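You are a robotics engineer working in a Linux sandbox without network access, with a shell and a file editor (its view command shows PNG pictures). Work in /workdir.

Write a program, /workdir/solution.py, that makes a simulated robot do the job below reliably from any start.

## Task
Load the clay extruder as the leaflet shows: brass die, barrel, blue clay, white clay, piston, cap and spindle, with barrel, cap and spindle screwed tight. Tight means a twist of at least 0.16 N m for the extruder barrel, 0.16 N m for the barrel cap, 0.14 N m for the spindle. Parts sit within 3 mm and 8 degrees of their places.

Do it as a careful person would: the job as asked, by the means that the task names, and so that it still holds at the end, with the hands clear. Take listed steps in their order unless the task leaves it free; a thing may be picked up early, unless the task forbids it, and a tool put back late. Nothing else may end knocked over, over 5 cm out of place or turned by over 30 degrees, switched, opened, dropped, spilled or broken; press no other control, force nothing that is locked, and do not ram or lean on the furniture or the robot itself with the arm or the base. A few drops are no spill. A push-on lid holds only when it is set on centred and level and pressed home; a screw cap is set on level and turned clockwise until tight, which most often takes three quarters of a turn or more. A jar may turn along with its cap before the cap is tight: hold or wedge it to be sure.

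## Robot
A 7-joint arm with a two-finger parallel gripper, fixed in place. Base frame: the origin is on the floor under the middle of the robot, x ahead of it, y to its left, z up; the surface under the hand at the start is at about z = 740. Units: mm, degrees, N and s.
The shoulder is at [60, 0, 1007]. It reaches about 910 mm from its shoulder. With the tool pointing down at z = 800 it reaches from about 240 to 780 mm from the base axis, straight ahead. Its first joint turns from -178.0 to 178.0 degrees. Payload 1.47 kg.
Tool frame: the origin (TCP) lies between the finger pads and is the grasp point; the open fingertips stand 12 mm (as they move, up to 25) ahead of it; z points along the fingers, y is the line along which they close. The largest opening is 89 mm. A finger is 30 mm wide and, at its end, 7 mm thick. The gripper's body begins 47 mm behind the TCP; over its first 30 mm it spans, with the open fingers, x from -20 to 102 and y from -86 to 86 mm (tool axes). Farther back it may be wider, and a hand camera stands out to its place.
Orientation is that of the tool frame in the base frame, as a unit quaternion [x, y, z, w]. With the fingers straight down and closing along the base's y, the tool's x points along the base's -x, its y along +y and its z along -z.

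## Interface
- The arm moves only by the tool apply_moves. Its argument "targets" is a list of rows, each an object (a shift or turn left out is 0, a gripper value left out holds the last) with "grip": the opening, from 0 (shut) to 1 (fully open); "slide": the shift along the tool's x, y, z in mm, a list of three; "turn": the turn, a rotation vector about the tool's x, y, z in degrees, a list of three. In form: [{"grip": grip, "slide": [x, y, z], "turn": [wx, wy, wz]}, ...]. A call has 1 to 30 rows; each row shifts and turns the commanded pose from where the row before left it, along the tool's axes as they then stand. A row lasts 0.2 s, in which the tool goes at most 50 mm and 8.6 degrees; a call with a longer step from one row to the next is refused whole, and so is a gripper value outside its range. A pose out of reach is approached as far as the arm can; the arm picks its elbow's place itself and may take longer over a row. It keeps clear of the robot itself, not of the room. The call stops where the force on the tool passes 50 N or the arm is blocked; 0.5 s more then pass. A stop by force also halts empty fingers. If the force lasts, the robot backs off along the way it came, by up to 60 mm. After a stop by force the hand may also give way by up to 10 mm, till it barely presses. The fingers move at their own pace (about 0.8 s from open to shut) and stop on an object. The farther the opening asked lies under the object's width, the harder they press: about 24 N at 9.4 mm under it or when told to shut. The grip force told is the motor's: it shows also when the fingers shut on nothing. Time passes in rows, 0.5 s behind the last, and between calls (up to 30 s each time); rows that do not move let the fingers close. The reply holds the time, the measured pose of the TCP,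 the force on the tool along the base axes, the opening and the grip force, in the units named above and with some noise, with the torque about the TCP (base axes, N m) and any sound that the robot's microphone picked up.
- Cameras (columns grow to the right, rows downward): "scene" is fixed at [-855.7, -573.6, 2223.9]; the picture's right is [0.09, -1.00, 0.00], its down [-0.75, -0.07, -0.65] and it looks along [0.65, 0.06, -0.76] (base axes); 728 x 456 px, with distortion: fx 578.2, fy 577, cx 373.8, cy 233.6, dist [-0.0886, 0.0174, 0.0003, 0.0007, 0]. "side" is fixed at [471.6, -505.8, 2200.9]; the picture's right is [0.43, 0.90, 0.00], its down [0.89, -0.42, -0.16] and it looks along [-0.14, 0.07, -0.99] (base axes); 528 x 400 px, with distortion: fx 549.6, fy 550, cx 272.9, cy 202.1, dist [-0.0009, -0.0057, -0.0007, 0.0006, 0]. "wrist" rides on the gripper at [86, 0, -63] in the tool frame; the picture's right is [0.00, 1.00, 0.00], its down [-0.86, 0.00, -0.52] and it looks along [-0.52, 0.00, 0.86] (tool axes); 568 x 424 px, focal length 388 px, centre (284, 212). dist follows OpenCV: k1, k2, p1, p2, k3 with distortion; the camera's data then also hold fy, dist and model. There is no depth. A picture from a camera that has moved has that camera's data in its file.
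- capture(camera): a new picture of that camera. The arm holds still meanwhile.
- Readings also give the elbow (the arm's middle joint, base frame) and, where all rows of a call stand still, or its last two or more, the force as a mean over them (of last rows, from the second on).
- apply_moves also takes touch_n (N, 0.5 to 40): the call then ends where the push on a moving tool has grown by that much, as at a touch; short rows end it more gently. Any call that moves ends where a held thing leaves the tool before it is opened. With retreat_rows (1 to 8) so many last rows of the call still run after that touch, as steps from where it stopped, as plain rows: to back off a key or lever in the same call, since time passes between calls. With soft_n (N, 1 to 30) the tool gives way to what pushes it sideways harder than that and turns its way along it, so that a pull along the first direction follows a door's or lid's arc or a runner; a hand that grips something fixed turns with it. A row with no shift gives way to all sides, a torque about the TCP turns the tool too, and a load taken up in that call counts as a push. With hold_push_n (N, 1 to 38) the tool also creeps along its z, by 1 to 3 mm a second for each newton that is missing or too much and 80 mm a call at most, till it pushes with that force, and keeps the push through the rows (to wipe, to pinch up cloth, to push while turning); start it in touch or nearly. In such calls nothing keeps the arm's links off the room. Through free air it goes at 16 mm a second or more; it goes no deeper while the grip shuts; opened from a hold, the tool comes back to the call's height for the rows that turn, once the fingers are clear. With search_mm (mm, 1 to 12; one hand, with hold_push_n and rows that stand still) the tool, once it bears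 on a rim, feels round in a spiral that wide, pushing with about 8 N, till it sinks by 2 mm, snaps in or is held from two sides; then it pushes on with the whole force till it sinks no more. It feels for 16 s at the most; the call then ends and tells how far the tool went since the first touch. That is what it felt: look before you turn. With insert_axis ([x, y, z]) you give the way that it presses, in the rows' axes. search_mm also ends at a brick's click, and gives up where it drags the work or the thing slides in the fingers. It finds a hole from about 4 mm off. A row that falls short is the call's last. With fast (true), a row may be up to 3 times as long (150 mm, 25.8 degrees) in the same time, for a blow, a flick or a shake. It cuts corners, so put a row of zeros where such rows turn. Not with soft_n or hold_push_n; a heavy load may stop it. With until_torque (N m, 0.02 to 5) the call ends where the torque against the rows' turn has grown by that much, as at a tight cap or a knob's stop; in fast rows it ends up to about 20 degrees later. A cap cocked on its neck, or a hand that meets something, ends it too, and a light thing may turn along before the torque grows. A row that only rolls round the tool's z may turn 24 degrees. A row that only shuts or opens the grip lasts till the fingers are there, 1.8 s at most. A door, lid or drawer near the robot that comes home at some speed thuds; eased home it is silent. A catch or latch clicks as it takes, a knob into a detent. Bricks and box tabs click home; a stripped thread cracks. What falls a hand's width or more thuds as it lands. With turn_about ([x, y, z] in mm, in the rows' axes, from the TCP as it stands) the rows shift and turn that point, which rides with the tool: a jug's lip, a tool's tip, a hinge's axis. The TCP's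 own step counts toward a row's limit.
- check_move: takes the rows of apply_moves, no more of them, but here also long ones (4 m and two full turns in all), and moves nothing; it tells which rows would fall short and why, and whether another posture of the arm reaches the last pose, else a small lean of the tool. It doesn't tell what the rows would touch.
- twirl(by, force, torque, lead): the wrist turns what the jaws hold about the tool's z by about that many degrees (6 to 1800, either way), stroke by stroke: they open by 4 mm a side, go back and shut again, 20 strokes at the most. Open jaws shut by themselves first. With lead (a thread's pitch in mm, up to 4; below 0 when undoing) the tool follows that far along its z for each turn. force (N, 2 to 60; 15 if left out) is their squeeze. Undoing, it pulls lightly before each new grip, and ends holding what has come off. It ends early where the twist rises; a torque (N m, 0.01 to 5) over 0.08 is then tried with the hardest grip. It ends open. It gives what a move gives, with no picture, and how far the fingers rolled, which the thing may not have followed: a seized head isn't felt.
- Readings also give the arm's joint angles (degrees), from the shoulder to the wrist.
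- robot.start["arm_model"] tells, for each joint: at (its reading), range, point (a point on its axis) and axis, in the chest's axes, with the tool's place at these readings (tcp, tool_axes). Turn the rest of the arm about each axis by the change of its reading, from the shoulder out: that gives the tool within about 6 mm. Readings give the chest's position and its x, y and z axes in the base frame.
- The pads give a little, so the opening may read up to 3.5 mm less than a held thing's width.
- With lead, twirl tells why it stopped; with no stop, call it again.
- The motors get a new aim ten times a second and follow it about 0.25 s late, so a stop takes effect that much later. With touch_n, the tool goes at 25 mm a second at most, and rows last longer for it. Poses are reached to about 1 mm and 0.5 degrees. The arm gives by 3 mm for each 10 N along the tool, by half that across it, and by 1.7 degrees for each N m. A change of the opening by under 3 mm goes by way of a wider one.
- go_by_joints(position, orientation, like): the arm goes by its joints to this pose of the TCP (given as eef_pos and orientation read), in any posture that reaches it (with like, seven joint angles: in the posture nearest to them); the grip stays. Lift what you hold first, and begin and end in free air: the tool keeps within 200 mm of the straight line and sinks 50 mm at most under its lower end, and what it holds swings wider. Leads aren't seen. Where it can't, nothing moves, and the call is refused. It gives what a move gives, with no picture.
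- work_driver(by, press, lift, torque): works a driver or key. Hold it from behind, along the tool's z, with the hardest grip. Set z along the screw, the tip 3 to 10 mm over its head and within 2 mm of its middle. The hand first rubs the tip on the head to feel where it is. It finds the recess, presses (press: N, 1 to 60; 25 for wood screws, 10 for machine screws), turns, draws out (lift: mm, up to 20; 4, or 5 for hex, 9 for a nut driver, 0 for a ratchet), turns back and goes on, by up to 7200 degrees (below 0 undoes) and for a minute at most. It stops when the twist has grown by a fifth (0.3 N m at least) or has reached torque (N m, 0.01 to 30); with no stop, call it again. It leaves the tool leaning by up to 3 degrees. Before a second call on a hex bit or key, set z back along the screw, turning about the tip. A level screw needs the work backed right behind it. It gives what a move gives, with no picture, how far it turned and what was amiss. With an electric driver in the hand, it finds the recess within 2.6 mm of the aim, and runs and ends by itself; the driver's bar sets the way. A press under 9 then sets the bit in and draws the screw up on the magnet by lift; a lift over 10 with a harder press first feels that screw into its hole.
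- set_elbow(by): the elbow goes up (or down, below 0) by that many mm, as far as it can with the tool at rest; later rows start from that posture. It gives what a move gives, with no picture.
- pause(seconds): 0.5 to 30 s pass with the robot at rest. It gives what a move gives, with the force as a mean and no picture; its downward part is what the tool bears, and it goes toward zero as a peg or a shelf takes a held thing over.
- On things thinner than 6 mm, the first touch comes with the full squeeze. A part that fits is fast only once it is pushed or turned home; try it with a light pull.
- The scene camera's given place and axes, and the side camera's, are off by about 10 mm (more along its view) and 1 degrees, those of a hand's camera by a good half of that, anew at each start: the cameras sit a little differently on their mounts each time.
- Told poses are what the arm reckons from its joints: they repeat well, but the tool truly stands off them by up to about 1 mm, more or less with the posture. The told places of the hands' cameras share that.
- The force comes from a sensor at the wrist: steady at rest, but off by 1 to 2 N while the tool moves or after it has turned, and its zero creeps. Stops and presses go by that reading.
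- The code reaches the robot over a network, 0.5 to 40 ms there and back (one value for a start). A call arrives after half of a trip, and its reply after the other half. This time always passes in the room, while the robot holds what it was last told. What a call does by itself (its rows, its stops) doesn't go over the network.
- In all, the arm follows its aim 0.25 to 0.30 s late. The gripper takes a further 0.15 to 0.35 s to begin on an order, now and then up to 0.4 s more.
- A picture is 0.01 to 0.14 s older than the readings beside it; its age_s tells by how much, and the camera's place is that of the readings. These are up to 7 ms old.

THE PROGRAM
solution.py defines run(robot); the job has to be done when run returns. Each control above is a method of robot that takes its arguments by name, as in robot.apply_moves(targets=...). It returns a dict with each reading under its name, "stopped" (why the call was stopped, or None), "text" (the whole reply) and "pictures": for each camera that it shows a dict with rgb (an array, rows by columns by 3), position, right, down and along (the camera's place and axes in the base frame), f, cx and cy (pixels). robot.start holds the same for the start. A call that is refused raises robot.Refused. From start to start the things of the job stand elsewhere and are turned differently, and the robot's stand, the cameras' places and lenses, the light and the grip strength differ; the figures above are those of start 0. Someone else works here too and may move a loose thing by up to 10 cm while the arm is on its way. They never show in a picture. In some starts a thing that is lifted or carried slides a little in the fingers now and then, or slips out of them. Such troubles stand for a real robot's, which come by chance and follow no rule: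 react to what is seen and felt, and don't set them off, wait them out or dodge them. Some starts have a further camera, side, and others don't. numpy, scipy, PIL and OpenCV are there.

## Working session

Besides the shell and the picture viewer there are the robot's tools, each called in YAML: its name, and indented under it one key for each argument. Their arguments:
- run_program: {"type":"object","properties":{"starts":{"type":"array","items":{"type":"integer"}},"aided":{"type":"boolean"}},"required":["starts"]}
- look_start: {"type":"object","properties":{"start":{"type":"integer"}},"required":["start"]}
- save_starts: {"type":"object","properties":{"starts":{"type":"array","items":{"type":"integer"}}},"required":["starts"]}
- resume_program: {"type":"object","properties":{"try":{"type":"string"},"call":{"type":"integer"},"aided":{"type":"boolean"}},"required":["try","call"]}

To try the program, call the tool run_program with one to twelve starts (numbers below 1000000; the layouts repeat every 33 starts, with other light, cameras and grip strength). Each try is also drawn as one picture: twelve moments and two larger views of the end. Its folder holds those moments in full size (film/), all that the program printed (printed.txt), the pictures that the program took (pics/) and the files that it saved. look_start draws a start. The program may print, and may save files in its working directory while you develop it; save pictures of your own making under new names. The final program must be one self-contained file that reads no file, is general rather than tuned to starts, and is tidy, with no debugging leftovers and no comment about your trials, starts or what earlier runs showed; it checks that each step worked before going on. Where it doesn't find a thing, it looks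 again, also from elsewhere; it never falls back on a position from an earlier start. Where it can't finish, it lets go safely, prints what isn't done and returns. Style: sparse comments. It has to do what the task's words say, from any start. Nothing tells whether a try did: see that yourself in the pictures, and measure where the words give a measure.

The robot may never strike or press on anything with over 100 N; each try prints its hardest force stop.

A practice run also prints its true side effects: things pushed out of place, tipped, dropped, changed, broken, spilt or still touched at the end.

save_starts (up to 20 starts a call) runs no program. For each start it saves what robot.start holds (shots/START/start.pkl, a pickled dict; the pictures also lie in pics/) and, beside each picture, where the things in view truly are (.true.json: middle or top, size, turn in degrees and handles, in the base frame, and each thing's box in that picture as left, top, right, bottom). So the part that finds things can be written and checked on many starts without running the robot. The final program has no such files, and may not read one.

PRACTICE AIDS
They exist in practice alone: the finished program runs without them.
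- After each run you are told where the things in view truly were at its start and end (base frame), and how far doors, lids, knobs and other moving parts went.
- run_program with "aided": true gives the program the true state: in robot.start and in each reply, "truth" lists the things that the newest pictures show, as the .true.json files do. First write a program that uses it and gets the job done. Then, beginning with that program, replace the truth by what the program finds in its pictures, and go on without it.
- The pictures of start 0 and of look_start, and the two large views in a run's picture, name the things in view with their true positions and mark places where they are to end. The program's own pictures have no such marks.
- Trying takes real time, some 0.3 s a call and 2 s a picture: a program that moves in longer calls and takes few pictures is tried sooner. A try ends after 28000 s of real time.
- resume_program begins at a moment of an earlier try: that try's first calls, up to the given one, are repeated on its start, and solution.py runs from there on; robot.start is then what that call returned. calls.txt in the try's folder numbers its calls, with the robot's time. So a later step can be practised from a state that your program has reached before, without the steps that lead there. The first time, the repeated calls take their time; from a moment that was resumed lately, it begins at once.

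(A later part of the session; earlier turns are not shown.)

```bash
cd /workdir; cmp solution.py final_043.py && echo same; ls runs/043_start20036; cat runs/043_start20036/printed.txt; tail -60 runs/043_start20036/calls.txt
```

```text
same
calls.txt
film
film.png
pics
printed.txt
solution.py
Not done: spindle. Stopped at the spindle: there is no room to grasp it
343 700.7 s apply_moves
344 700.7 s capture
345 713.5 s apply_moves
346 713.5 s capture
347 715.5 s apply_moves
348 715.5 s capture
349 716.9 s apply_moves
350 716.9 s capture
351 726.2 s apply_moves
352 728.0 s apply_moves
353 729.7 s apply_moves
354 730.5 s set_elbow
355 730.5 s capture
356 732.9 s apply_moves
357 733.8 s set_elbow
358 735.5 s apply_moves
359 736.3 s set_elbow
360 737.9 s apply_moves
361 738.9 s set_elbow
362 738.9 s capture
363 740.9 s apply_moves
364 742.6 s apply_moves
365 744.2 s apply_moves
366 744.2 s capture
367 746.3 s apply_moves
368 748.9 s apply_moves
369 748.9 s capture
370 761.5 s apply_moves
371 761.5 s capture
372 763.6 s apply_moves
373 763.6 s capture
374 765.0 s apply_moves
375 765.0 s capture
376 774.5 s apply_moves
377 776.2 s apply_moves
378 777.8 s apply_moves
379 778.6 s set_elbow
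380 778.6 s capture
381 781.0 s apply_moves
382 781.9 s set_elbow
383 783.6 s apply_moves
384 784.5 s set_elbow
385 786.0 s apply_moves
386 787.0 s set_elbow
387 787.0 s capture
388 789.2 s apply_moves
389 791.4 s apply_moves
390 791.4 s capture
391 793.7 s apply_moves
392 795.7 s apply_moves
393 795.7 s capture
394 808.1 s apply_moves
395 808.1 s capture
396 810.1 s apply_moves
397 810.1 s capture
398 811.5 s apply_moves
399 811.5 s capture
400 820.5 s apply_moves
401 822.2 s apply_moves
402 823.8 s apply_moves
```

View /workdir/runs/043_start20036/film.png

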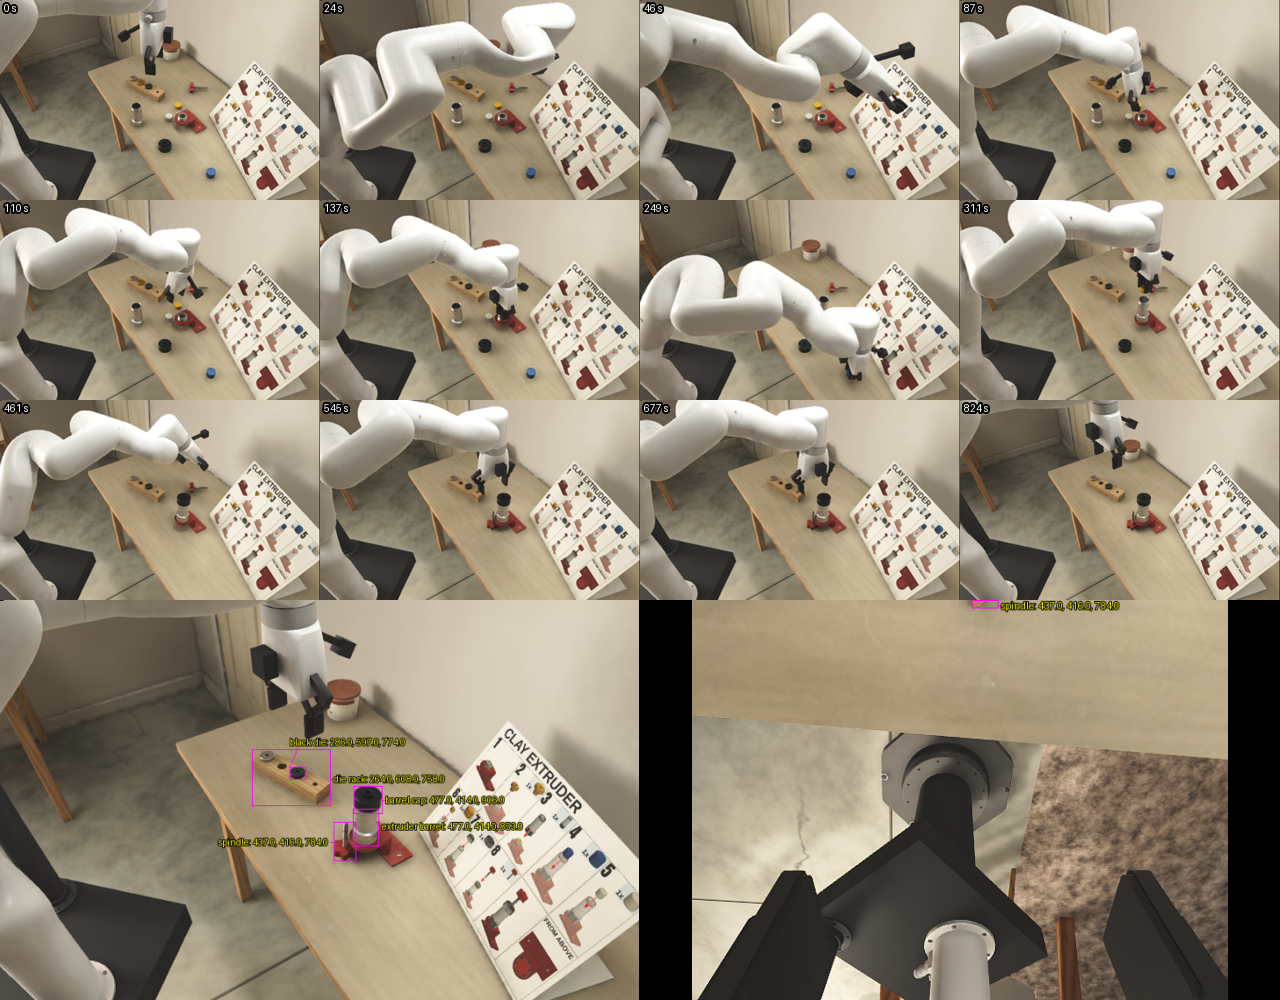

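```bash
cd /workdir; ls runs/043_start20036/pics | wc -l; ls runs/043_start20036/pics | grep -v json | tr '\n' ' '; echo; sed -n 215,345p runs/043_start20036/calls.txt | awk '{printf "%s %s %s | ", $1,$2,$4} END {print ""}'; wc -l src/*
```

```text
210
000_scene.png 000_side.png 000_wrist.png 006_wrist.png 011_wrist.png 017_wrist.png 024_wrist.png 030_wrist.png 036_wrist.png 038_wrist.png 041_wrist.png 043_wrist.png 045_wrist.png 047_wrist.png 050_wrist.png 052_wrist.png 054_wrist.png 057_wrist.png 059_wrist.png 067_wrist.png 070_wrist.png 075_wrist.png 081_wrist.png 086_wrist.png 097_wrist.png 101_wrist.png 107_wrist.png 114_wrist.png 116_wrist.png 120_wrist.png 124_wrist.png 137_wrist.png 139_wrist.png 143_wrist.png 147_wrist.png 155_wrist.png 160_wrist.png 163_wrist.png 169_wrist.png 177_wrist.png 182_wrist.png 185_wrist.png 191_wrist.png 198_wrist.png 201_wrist.png 205_wrist.png 210_wrist.png 223_wrist.png 226_wrist.png 230_wrist.png 233_wrist.png 236_wrist.png 241_wrist.png 244_wrist.png 248_wrist.png 255_wrist.png 258_wrist.png 265_wrist.png 267_wrist.png 269_wrist.png 276_wrist.png 283_wrist.png 285_wrist.png 290_wrist.png 295_wrist.png 299_wrist.png 302_wrist.png 305_wrist.png 307_wrist.png 309_wrist.png 315_wrist.png 322_wrist.png 326_wrist.png 330_wrist.png 332_wrist.png 334_wrist.png 336_wrist.png 342_wrist.png 348_wrist.png 352_wrist.png 355_wrist.png 357_wrist.png 359_wrist.png 361_wrist.png 368_wrist.png 375_wrist.png 379_wrist.png 382_wrist.png 385_wrist.png 387_wrist.png 389_wrist.png 394_wrist.png 401_wrist.png 405_wrist.png 408_wrist.png 411_wrist.png 413_wrist.png 415_wrist.png 420_wrist.png 427_wrist.png 430_wrist.png 433_wrist.png 436_wrist.png 438_wrist.png 440_wrist.png 
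215 471.1 apply_moves | 216 472.2 set_elbow | 217 472.2 capture | 218 480.1 apply_moves | 219 481.9 apply_moves | 220 482.8 set_elbow | 221 484.5 apply_moves | 222 485.5 set_elbow | 223 485.5 capture | 224 489.4 apply_moves | 225 491.2 apply_moves | 226 491.2 capture | 227 494.6 apply_moves | 228 496.7 apply_moves | 229 497.8 apply_moves | 230 499.2 apply_moves | 231 500.7 apply_moves | 232 501.5 set_elbow | 233 501.6 capture | 234 503.5 apply_moves | 235 503.5 capture | 236 505.1 apply_moves | 237 505.1 capture | 238 515.7 apply_moves | 239 517.6 apply_moves | 240 518.7 set_elbow | 241 520.8 apply_moves | 242 521.8 set_elbow | 243 521.8 capture | 244 524.0 apply_moves | 245 525.9 apply_moves | 246 527.9 apply_moves | 247 529.8 apply_moves | 248 531.5 apply_moves | 249 533.3 apply_moves | 250 533.3 capture | 251 534.5 apply_moves | 252 534.5 capture | 253 545.1 apply_moves | 254 546.9 apply_moves | 255 548.4 apply_moves | 256 548.4 capture | 257 550.9 apply_moves | 258 552.6 apply_moves | 259 554.3 apply_moves | 260 555.2 set_elbow | 261 555.2 capture | 262 557.2 apply_moves | 263 559.1 apply_moves | 264 560.9 apply_moves | 265 560.9 capture | 266 562.7 apply_moves | 267 564.2 apply_moves | 268 564.2 capture | 269 576.5 apply_moves | 270 576.5 capture | 271 578.6 apply_moves | 272 578.6 capture | 273 580.0 apply_moves | 274 580.0 capture | 275 588.1 apply_moves | 276 589.9 apply_moves | 277 590.7 set_elbow | 278 592.3 apply_moves | 279 593.1 set_elbow | 280 593.1 capture | 281 595.5 apply_moves | 282 596.3 set_elbow | 283 598.0 apply_moves | 284 598.9 set_elbow | 285 600.4 apply_moves | 286 601.4 set_elbow | 287 601.4 capture | 288 603.3 apply_moves | 289 605.0 apply_moves | 290 606.6 apply_moves | 291 606.6 capture | 292 608.6 apply_moves | 293 610.4 apply_moves | 294 610.5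 capture | 295 620.8 apply_moves | 296 620.8 capture | 297 622.8 apply_moves | 298 622.8 capture | 299 624.2 apply_moves | 300 624.2 capture | 301 632.2 apply_moves | 302 633.9 apply_moves | 303 634.8 set_elbow | 304 636.3 apply_moves | 305 637.4 set_elbow | 306 637.4 capture | 307 639.8 apply_moves | 308 641.5 apply_moves | 309 643.3 apply_moves | 310 644.1 set_elbow | 311 644.1 capture | 312 646.1 apply_moves | 313 648.0 apply_moves | 314 649.7 apply_moves | 315 649.7 capture | 316 651.7 apply_moves | 317 653.5 apply_moves | 318 653.5 capture | 319 665.1 apply_moves | 320 665.1 capture | 321 667.1 apply_moves | 322 667.1 capture | 323 668.7 apply_moves | 324 668.7 capture | 325 677.4 apply_moves | 326 679.1 apply_moves | 327 679.9 set_elbow | 328 681.8 apply_moves | 329 682.6 set_elbow | 330 682.6 capture | 331 685.6 apply_moves | 332 686.4 set_elbow | 333 688.2 apply_moves | 334 689.4 set_elbow | 335 690.9 apply_moves | 336 691.8 set_elbow | 337 691.8 capture | 338 693.6 apply_moves | 339 695.4 apply_moves | 340 696.9 apply_moves | 341 696.9 capture | 342 698.9 apply_moves | 343 700.7 apply_moves | 344 700.7 capture | 345 713.5 apply_moves | 
   78 src/a_geom.py
  224 src/b_view.py
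  208 src/c_find.py
  127 src/d_arm.py
  153 src/e_room.py
  765 src/f_job.py
 1555 total
```

```bash
cd /workdir; sed -n 195,224p runs/043_start20036/calls.txt; python3 - <<'E'
from PIL import Image, ImageDraw
import glob
names=['244','248','255','258','265','267','269','276','283','285','290','295','299','302','305','307']
W,H=400,298
im=Image.new('RGB',(W*4,H*4))
for i,n in enumerate(names):
    p=Image.open(f'runs/043_start20036/pics/{n}_wrist.png').convert('RGB').resize((W,H))
    ImageDraw.Draw(p).text((4,4),n,fill=(255,255,0))
    im.paste(p,((i%4)*W,(i//4)*H))
im.save('/tmp/m20036.png')
E
cat runs/043_start20036/pics/244_wrist.json
```

```text
195 439.5 s apply_moves
196 439.5 s capture
197 443.3 s apply_moves
198 444.2 s apply_moves
199 446.2 s apply_moves
200 446.2 s capture
201 449.0 s apply_moves
202 449.8 s set_elbow
203 449.8 s capture
204 452.0 s apply_moves
205 453.2 s set_elbow
206 453.2 s capture
207 460.8 s apply_moves
208 463.4 s apply_moves
209 464.3 s set_elbow
210 464.3 s capture
211 466.3 s apply_moves
212 467.6 s apply_moves
213 467.6 s capture
214 469.4 s apply_moves
215 471.1 s apply_moves
216 472.2 s set_elbow
217 472.2 s capture
218 480.1 s apply_moves
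219 481.9 s apply_moves
220 482.8 s set_elbow
221 484.5 s apply_moves
222 485.5 s set_elbow
223 485.5 s capture
224 489.4 s apply_moves
{"position": [519.3, 702.5, 965.2], "right": [0.8352, -0.5499, -0.0027], "down": [-0.5284, -0.804, 0.2728], "along": [-0.1521, -0.2264, -0.9621], "f": 387.9, "cx": 284.0, "cy": 212.0, "age_s": 0.1}
```

View /tmp/m20036.png

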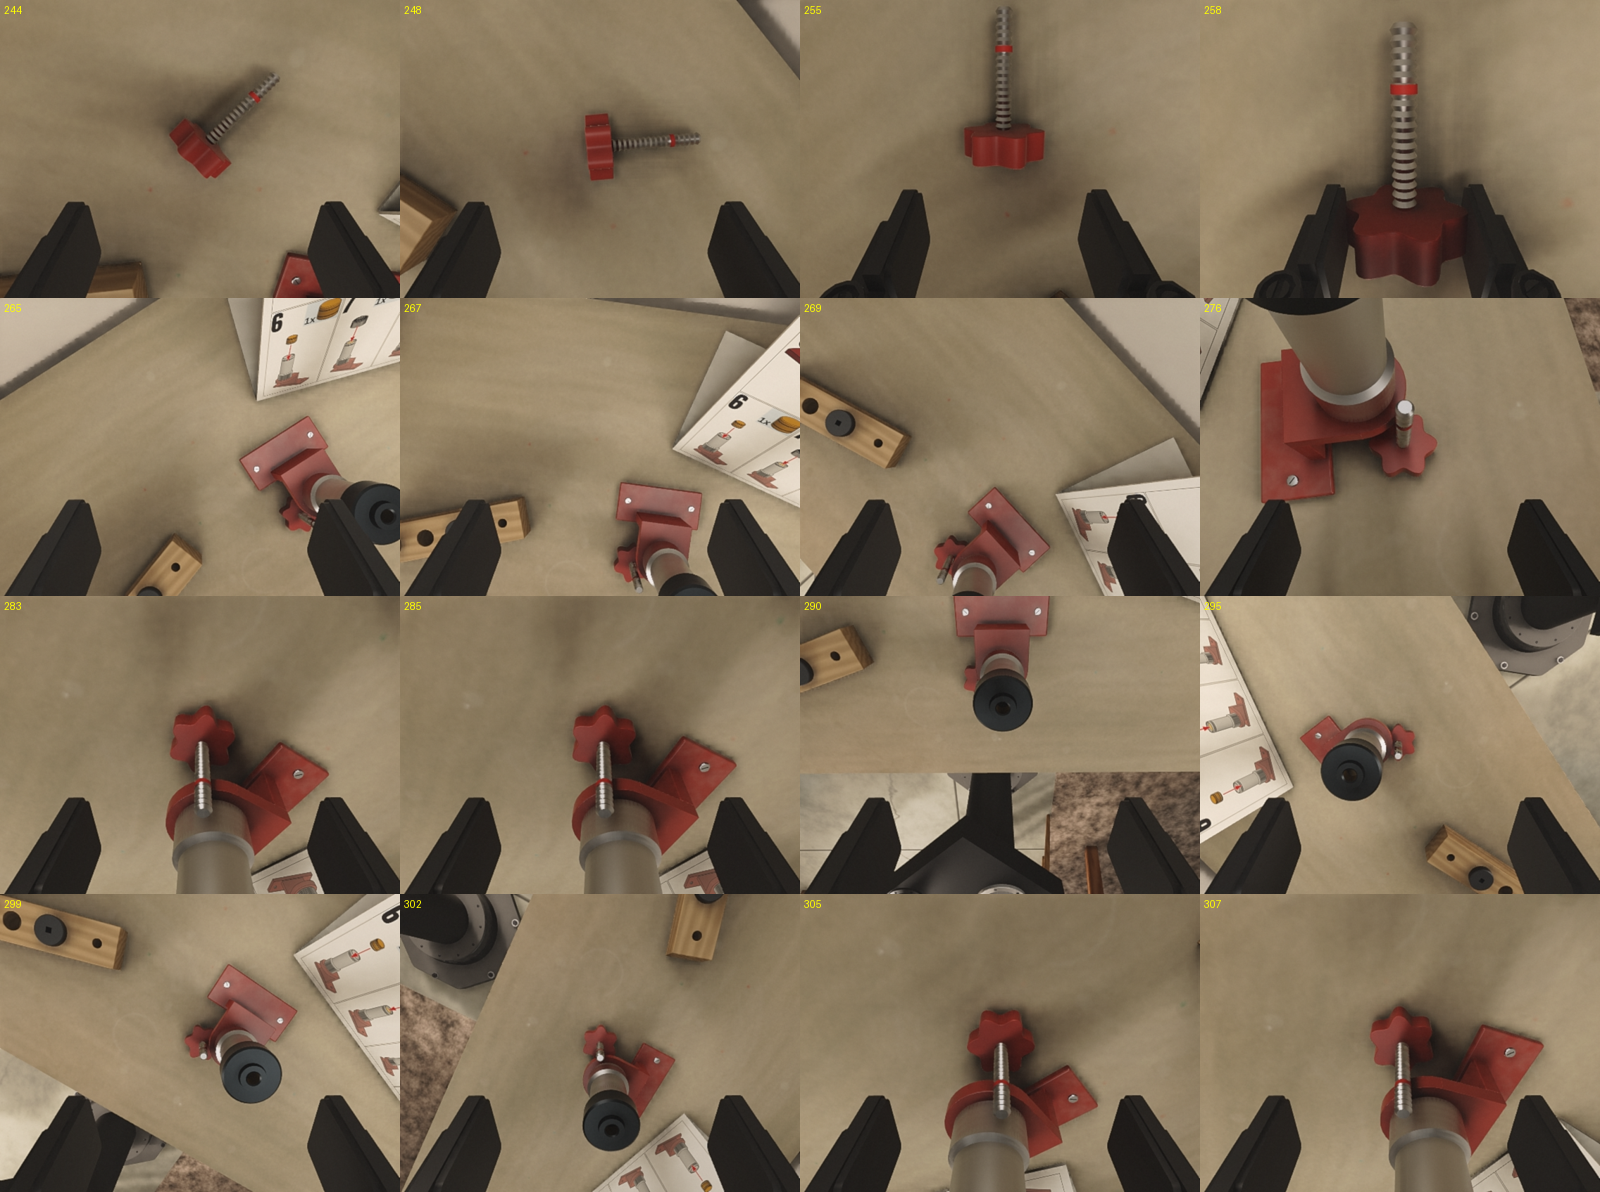

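```bash
cd /workdir; cat src/f_job.py | sed -n 1,400p
```

```text
class Hold:
    """How a part sits in the fingers: its axis passes a point of the tool frame at a height on the part.

    Tilting the tool by `tilt` sets the part upright. A lobe of the spindle's knob is `roll` off the closing line.
    """

    def __init__(self, part, tilt, height, point, width=None, roll=0.0):
        self.part, self.tilt, self.height, self.width, self.roll = part, wrap(tilt), height, width or part.width, roll
        self.point = np.array(point, float)
        self.axis = np.array([np.sin(np.radians(tilt)), 0, -np.cos(np.radians(tilt))])
        self.across = np.cross(self.axis, SIDE)
        self.foot = self.point - height * self.axis
        self.tips = np.cos(np.radians(roll)) * SIDE + np.sin(np.radians(roll)) * self.across

    def moved(self, shift, turn=0, roll=0):
        return Hold(self.part, self.tilt + turn, self.height, self.point + shift, self.width, self.roll + roll)

    def protrusion(self):
        """How far the foot stands out beyond the fingers."""
        return min((np.array([x, 0, fingertip(self.width)]) - self.foot) @ self.axis for x in (-15, 15))

    def fit_to_insert(self):
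        part = self.part
        if part.name == 'spindle':
            return self.width == part.width and -85 < self.tilt < 0
        return not part.lies() and abs(self.tilt) < 45 and self.protrusion() > part.hold - (9 if part.pitch else 2.5)

    def fit_to_stand(self):
        clearance = ((hand_points(self.width + 16) - self.foot) @ self.axis).min()
        return self.part.name != 'spindle' and abs(self.tilt) < 70 and clearance > -1

    def stays_inverted(self):
        return abs(self.tilt) > 155

    def part_points(self):
        plane = np.array([self.across, SIDE])
        return np.vstack([self.foot + h * self.axis + circle(0, r + lobe, 8)[:, :2] @ plane
                          for h, r, lobe in self.part.shape.rings])

    def points(self):
        return np.vstack([self.part_points(), hand_points(self.width)])


def standing_grasps(part):
    """Holds on a part that stands on either end, each with its cost and the attitudes that give it."""
    upright = part.axis[2] > 0
    for tilt in (0, 8, -8, 16, -16, 24, -24, 32, -32, 40, 50, 60) if upright else (60, -30, 0, 20, -20):
        x = -np.clip(tilt / 3, -10, 10)
        rise = 5 * np.cos(np.radians(tilt)) + (15 - abs(x)) * abs(np.sin(np.radians(tilt)))
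        height = part.hold + rise if upright else min(part.waist, part.shape.length - 3 - rise)
        height, width = (48, ROD) if part.name == 'spindle' else (height, part.width)
        hold = Hold(part, tilt if upright else tilt + 180, height, (x, 0, fingertip(width) - 5), width)
        cost = abs(tilt) / 10 + 12 * hold.stays_inverted()
        yield hold, cost, [attitude(azimuth(part.foot) + turn, tilt) for turn in range(-170, 171, 10)]


def lying_grasps(part):
    """The same for a lying part. The spindle may be taken by its knob or by its rod."""
    def grasp(side, tilt, lean, height, width, x, back):
        yaw = bearing(part.axis) + 90 - 90 * side
        R = Rot.from_rotvec(side * lean * part.axis, degrees=True).as_matrix() @ attitude(yaw, tilt)
        axis = R.T @ part.axis
        hold = Hold(part, np.degrees(np.arctan2(axis[0], -axis[2])), height, (x, 0, fingertip(width) - back), width)
        return hold.moved(0, 0, np.degrees(np.arcsin(R @ hold.across @ heading(yaw - 90)))), R

    ways = []
    for side in (-1, 1):
        if part.name == 'spindle':
            ways += [(abs(tilt - 45) / 30 + abs(lean) / 10,
                      side, tilt, lean, part.waist, part.width, 0, 8 if lean else 12)
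                     for tilt in (45, 30, 15, 0, -15, -30, 60) for lean in (0, 12, -12, 22, -22)]
            ways += [(cost + abs(lean) / 20 + abs(tilt) / 40,
                      side, tilt, lean, height, ROD, 0, 8 if abs(lean) > 30 else 10)
                     for cost, height in ((3, 48), (5, 30)) for tilt in (0, 15, -15, 30, -30, 50)
                     for lean in (0, 15, -15, 30, -30, 42, -42, 52, -52)]
        else:
            places = [(0, max(part.waist, 18), part.width)]
            if part.name == 'barrel':
                places += [(5, 44, part.width), (8, 82, part.width), (10, 16, COLLAR)]
            ways += [(cost + abs(lean) / 10, side, tilt, lean, height, width, -tilt / 8, 6)
                     for cost, height, width in places for tilt in (60, 40, 20, 0, -30)
                     for lean in (0, 10, -10, 20, -20)]
    for cost, *way in ways:
        hold, R = grasp(*way)
        yield hold, cost + (0 if hold.fit_to_stand() else 8), [R]


def fit_spindle(view, p, R, hold, turns, rolls):
    """The hold on the spindle that the view shows, within those turns and rolls of the given one, and its score.

    The red ring gives a line of sight; its distance and the spindle's angles are fitted to the edges.
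    """
    line = hold.foot + np.arange(-25, 52, 0.2)[:, None, None] * hold.axis + np.arange(-2.5, 3)[:, None] * SIDE
    uv = view.pixel(p + line @ R.T)
    red = np.median(tones(view.sample(uv))[..., 1], 1) * view.shows(uv).all(1)
    sight = line[25 + np.convolve(red, np.repeat([-0.5, 0, 1, 0, -0.5], [15, 3, 15, 3, 15]), 'valid').argmax()].mean(0)
    ray, shape = unit(sight - R.T @ (view.place - p)), hold.part.shape.smooth()

    def pose(turn, roll, far=0, off=0, aside=0, skew=0):
        turned = hold.moved(0, turn, roll)
        axis = unit(turned.axis + np.radians(skew) * SIDE)
        ring = sight + 5 * square_to(ray, axis) + far * ray + off * np.cross(ray, SIDE) + aside * SIDE
        return ring - RING * axis, axis, turned

    def score(x, blur, distances=np.zeros(1)):
        foot, axis, turned = pose(*x)
        edges = shape.score([view], p + R @ foot, R @ axis, np.outer(distances, R @ ray), blur, R @ turned.tips)
        return edges - 0.0005 * abs(x[0]) - 0.002 * abs(x[1])

    distances, starts, fits = np.arange(-30, 30, 0.7), [], []
    scores = np.array([[score((turn, roll), 2.0, distances) for roll in rolls] for turn in turns])
    for i, j, k in zip(*np.unravel_index(np.argsort(-scores.ravel())[:900], scores.shape)):
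        x = np.array([turns[i], rolls[j], distances[k], 0, 0, 0])
        if len(starts) < 4 and all(np.abs(x - other)[[0, 2]].max() > 2.5 for other in starts):
            starts.append(x)
    for x in starts:
        for blur in (2.0, 1.0):
            simplex = np.vstack([x, x + np.diag([0.5, 1.5, 0.5, 0.3, 0.4, 0.4]) * blur])
            fit = minimize(lambda y: 0.002 * y[5] ** 2 - score(y, blur)[0], x, method='Nelder-Mead',
                           options={'initial_simplex': simplex, 'xatol': 0.07, 'fatol': 1e-3})
            x = fit.x
        fits.append(fit)
    best = min(fits, key=lambda fit: fit.fun)
    foot, axis, turned = pose(*best.x)
    return turned.moved(foot - SIDE * (foot + hold.height * axis)[1] - turned.foot), -best.fun


class Job:
    def __init__(self, robot):
        self.robot, self.arm = robot, Arm(robot)
        self.mount = np.zeros(6)
        self.parts = make_parts()
        self.die, self.barrel, *_, self.cap, self.spindle = self.parts
        self.loaded, self.failed = [], []
        self.hold = self.grasped = self.room = self.boss = None
        self.bias = np.zeros(3)

    # Moving

    def must(self, stopped, exact=True):
        if stopped and (exact or stopped != SHORT):
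            raise Trouble(stopped)

    def soar(self, p, R):
        """A move high over everything on the table."""
        self.must(self.arm.carry(sweep(self.arm.p, self.arm.angles(), p, unwound(p, R), swing=True)), exact=False)

    def route(self, p, R, opening=None):
        points = self.hold.points() if self.hold else hand_points(max(self.arm.gap, opening or 0))
        return self.room.route(self.arm, p, R, points, [self.hold.part] if self.hold else [])

    def go_home(self):
        """Takes the hand up and in, and sets the elbow right if it has wandered."""
        arm = self.arm
        for _ in range(4):
            way = self.route(level(SHOULDER + 470 * heading(azimuth(arm.p)), TABLE + 370), attitude(azimuth(arm.p)))
            stopped = arm.carry(way) if way else SHORT
            self.must(stopped, exact=False)
            if arm.p[2] > TABLE + 330:
                break
            arm.loosen()
        else:
            raise Trouble('there is no way up')
        if stopped or arm.twisted() > 25:
            arm.untwist()

    def travel(self, p, R, opening=None):
        """Goes to a pose if there is a clear way and the arm gets there."""
        if self.arm.twisted() > (100 if self.hold else 70):
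            self.go_home()
        for _ in range(2):
            way = self.route(p, R, opening)
            stopped = self.arm.carry(way, opening) if way else SHORT
            if stopped != SHORT:
                self.failed += [R] if stopped and not self.hold else []
                self.must(stopped)
                return True
            self.go_home()
        return False

    def go_to_first(self, options, failure, opening=None):
        """Goes to the first pose of the first option (cost, poses, ...) that can be reached, and returns the option."""
        for option in islice(options, 8):
            if self.travel(*option[1][0], opening):
                return option
        raise Trouble(failure)

    def over(self, height):
        return level(self.boss, TABLE + height)

    # Looking

    def look(self):
        return View(self.arm.picture(), self.mount, np.inf if self.hold else self.arm.gap)

    def look_down(self, direction, radius, height, tilt=31):
        R = attitude(direction, tilt)
        p = level(SHOULDER + radius * heading(direction), TABLE + height) - R @ CAMERA
        if self.room:
            self.travel(p, R, OPEN)
        else:
            self.soar(p, R)
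        return self.look()

    def look_at(self, point, distance, tilts, yaw=None):
        """A picture with the point in its middle, from the best pose that is clear."""
        yaw = azimuth(point) if yaw is None else yaw
        options = []
        for i, tilt in enumerate(tilts):
            for turn in range(-165, 166, 15):
                R = attitude(yaw + turn, tilt)
                eye = point - distance * R @ GAZE
                options.append((i + abs(turn) / 40 + 5 * self.room.hides(point, eye), [(eye - R @ CAMERA, R)]))
        self.go_to_first(self.room.best(options, hand_points(OPEN)), 'there is no place to look from', OPEN)
        return self.look()

    def survey(self):
        direction, radius = azimuth(self.boss), np.linalg.norm((self.boss - SHOULDER)[:2])
        step = np.degrees(185 / radius)
        return ([self.look_down(direction + k * step, np.clip(radius - 20, 470, 600), 470) for k in (2, 1, 0, -1, -2)]
                + [self.look_down(direction + k * step, np.clip(radius + 70, 560, 660), 490, 47)
                   for k in (-2.1, -1.3, -0.4, 0.4, 1.3, 2.1)])

    def find_boss(self):
        self.must(self.arm.shift(level(self.arm.p, max(self.arm.p[2], TABLE + 360)), opening=OPEN))
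        start = azimuth(self.arm.p)
        for radius in (540, 620, 460):
            for turn in (0, -30, 30, 60, -60, -90, 90):
                view = self.look_down(np.clip(start + turn, -160, 160), radius, 490)
                self.boss, score = spot_boss(view)
                if score > 0.6:
                    return view
        raise Trouble('the stand is not to be seen')

    def prepare(self):
        """Finds the stand, calibrates the camera on its boss, and maps the table."""
        views = [self.find_boss()]
        direction = azimuth(self.boss)
        for turn, tilt, aside in ((-140, 10, 40), (-70, 31, -50), (70, 31, 50), (140, 10, -40)):
            R = attitude(direction + turn, tilt)
            p, gaze = self.boss + aside * R[:, 1] - R @ CAMERA, R @ GAZE
            self.soar(p + gaze * (TABLE + 325 - p[2]) / gaze[2], R)
            views.append(self.look())
        self.boss, sights = calibrate(views, self.mount, self.boss)
        if sights < 3:
            raise Trouble('the camera could not be calibrated')
        stand = find_stand(views, self.boss)
        views += self.survey()
        table, depth = find_table(views[5:], stand)
        self.room = Room(stand, table, depth, self.parts)
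        self.room.easel = find_easel(views[5:], table, depth)
        self.find_all(views)
        dbg_room(self)  #D
        views = views[:5] + [self.look_at(self.boss, 170, tilts, direction + turn) for turn, tilts in
                             ((130, [-12, 0]), (70, [31]), (0, [-12, 0]), (-70, [31]), (-130, [-12, 0]))]
        self.boss, _ = calibrate(views, self.mount, self.boss)
        log('calibrated', self.mount, self.boss)  #D

    def find(self, part, views, rests, least, around=None, reach=260, barren=()):
        """Sets where the part is, if the views show it on the table in one of the ways to rest."""
        room = self.room
        grid = (Grid(room.table.world([room.depth / 2 - 20, 0, 0]), (room.depth / 2 + 20, 620), 3.5, room.table.yaw)
                if around is None else Grid(around, max(reach, 120), 2.5))
        low = np.dstack([grid.xy, np.full(grid.xy.shape[:2], TABLE + 25)])
        on_table = room.table.local(low)[..., 0] > 0
        bare = on_table & (room.gaps(low, [part])[1:].min(0) > 10)
        free = on_table & (room.gaps(low, [part] + [room.rack] * (part is self.die))[1:].min(0) > 5)
        for place in (self.boss, *barren):
            free &= np.linalg.norm(grid.xy - place[:2], axis=-1) > 25
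        if around is not None:
            free &= np.linalg.norm(grid.xy - around[:2], axis=-1) < reach
        found = sorted((f for rest in rests for f in spot(part, views, grid, bare, free, *rest)), key=lambda f: -f[0])
        log('find', part.name, [(round(float(s), 2), int(np.degrees(np.arccos(a[2]))), (f + a * part.shape.length / 2).round(1)) for s, f, a in found[:4]])  #D
        if not found or found[0][0] < least:
            return False
        part.clarity, part.foot, part.axis = found[0]
        if part.lies() and len(part.shape.tubes) == 1 and part.axis @ (part.foot - SHOULDER) > 0:
            part.foot, part.axis = part.point(part.shape.length), -part.axis
        waist = part.point(part.waist)
        near = nearest_views(views, waist)
        if part is self.spindle and box_gap(level(waist, TABLE + 4), room.stand, (31, -59, 0), (84, 59, 8)) < 0:
            yaws = span(bearing(part.axis), 8, 4)
            part.foot, part.axis, _ = fit_lying(part, near, waist + 8 * UP, yaws, part.slope())
        if part is self.die and part.axis[2] > 0.9 and 10 < part.foot[2] - TABLE < 30:
            if room.rack is None or np.linalg.norm((room.rack.world(HOLES) - part.foot)[:, :2], axis=1).min() > 5:
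                room.rack = find_rack(near, part.foot)
            room.other_dies = [hole for hole in room.rack.world(HOLES) if np.linalg.norm((hole - part.foot)[:2]) > 25]
        dbg_part(part)  #D
        return True

    def confirm(self, part):
        """Measures the part's place from close by; False if it is not there."""
        view = self.look()
        if part.lies():
            yaws = span(bearing(part.axis), 6, 3)
            foot, axis, edges = fit_lying(part, [view], part.point(part.waist), yaws, part.slope())
        else:
            axis, (foot, edges) = part.axis, part.shape.locate([view], part.foot, part.axis, 8)
        log('confirm', part.name, '%.2f' % edges, foot - part.foot)  #D
        agrees = np.linalg.norm(foot - part.foot) < 1.5
        there = edges > min(0.2, 0.8 * part.clarity) * (0.75 if agrees else 1)
        if there:
            part.foot, part.axis = foot, axis
        dbg_part(part)  #D
        return there

    def find_all(self, views, but=None):
        loose = [self.parts[i] for i in (0, 2, 4, 3, 5, 1, 6) if self.parts[i] not in self.loaded + [but]]
        for part in loose:
            part.foot = None
        for part in loose:
            self.find(part, views, part.rests[:1], 0.16)

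    def see_mounted(self, part, turn=0):
        """Looks for the part upright on the extruder, and sets its place if it is there."""
        sunk, sleeve = part.entry > part.shape.length, part in (self.barrel, self.cap)
        top = self.over(max(part.mouth, part.seat + part.face[0]))
        view = self.look_at(top, 175, [31] if sunk else [0, 15], azimuth(top) + turn)
        if sunk:
            face = Shape([(part.face[0] - 0.1, part.face[0], part.face[1])])
            fits = [face.locate([view], self.over(part.seat), UP, 2)]
        else:
            start, directions = self.over((part.seat + part.mouth) / 2), np.array([0.15 * view.axes[:, 0], UP])
            fits = [part.shape.locate([view], start, UP, 16, directions)]
            if sleeve:
                fits.append(part.shape.locate([view], self.over(part.mouth), UP, 15))
        foot, edges = max(fits, key=lambda fit: fit[1])
        rings = circle(foot + part.face[0] * UP, 0.65 * part.face[1]), circle(self.over(0), 130)
        colour, table = (np.median(tones(view.sample(view.pixel(ring))), 0) for ring in rings)
        log('mounted', part.name, foot - self.over(part.seat), 'edges %.2f like %.2f' % (edges, part.likeness(colour - table, True)))  #D
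        if edges * part.likeness(colour - table, True) < (0.15 if sleeve else 0.06):
            return False
        part.foot, part.axis = foot, UP
        return True

    def look_round(self, point, distance, tilts):
        views = []
        for turn in (-115, 0, 115):
            with suppress(Trouble):
                views.append(self.look_at(point, distance, tilts, azimuth(point) + turn))
        return views

    def inspect(self, part):
        """Finds the part anew from close by. The surer it was to be there, the poorer a fit will do."""
        point, part.foot = part.point(part.waist), None
        least = 0.13 if part.clarity > 0.23 else 0.18
        return self.find(part, self.look_round(point, 210, [0, 15, 31, 45]), part.rests, least, point, 40)

    def search(self, part, near):
        """Looks for a part round a place, then all over the table, and at each likely spot from close by."""
        part.foot = None
        if near is not None and np.linalg.norm((near - self.boss)[:2]) < 75 and self.see_mounted(part):
            return
        for around in ([] if near is None else [level(near, TABLE + 20)]) + [None]:
            if around is None:
                views = self.survey()
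                self.find_all(views, part)
            else:
                views = self.look_round(around, 380, [18, 31, 45])
            barren = []
            while len(barren) < 3 and self.find(part, views, part.rests, 0.12, around, barren=barren):
                barren.append(part.point(part.waist))
                if self.inspect(part):
                    if around is not None:
                        self.follow_up(part, views, around)
                    return
        raise Trouble('it is not to be seen')

    def follow_up(self, fallen, views, around):
        """Updates the places of the loose parts nearby, which a falling one may have knocked away."""
        for part in self.parts:
            loose = part is not fallen and part not in self.loaded and part.foot is not None
            if loose and np.linalg.norm((part.foot - around)[:2]) < 220:
                self.find(part, views, part.rests, 0.22, part.point(part.waist), 180)

    # Picking up and putting down

    def insertions(self, hold):
        """The poses from which a held part can be put in, best first."""
        options = []
        for turn in range(-170, 171, 10):
            R = attitude(azimuth(self.boss) + turn, hold.tilt)
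            rim = self.over(hold.part.mouth) - R @ hold.foot
            low = rim + (-hold.part.entry if hold.part.pitch else 12) * UP
            high = rim + (55 if hold.part is self.barrel else 40) * UP
            options.append((abs(turn) / 200, [(high, R), (low, R), (low - 60 * R[:, 2], R)]))
        return self.room.best(options, hand_points(hold.width + 16), [hold.part])

    def grasps(self, part):
        """The grasps that are clear, best first, as (cost, poses, hold, opening)."""
        groups, after = {}, {}
        for hold, cost, attitudes in (lying_grasps if part.lies() else standing_grasps)(part):
            if any(z < -43 and x > -35 for x, _, z in hold.part_points()):
                continue
            key = round(hold.tilt), hold.fit_to_insert()
            if key not in after:
                insertion = next(self.insertions(hold), None) if key[1] else None
                after[key] = insertion[0] if insertion else 5
```

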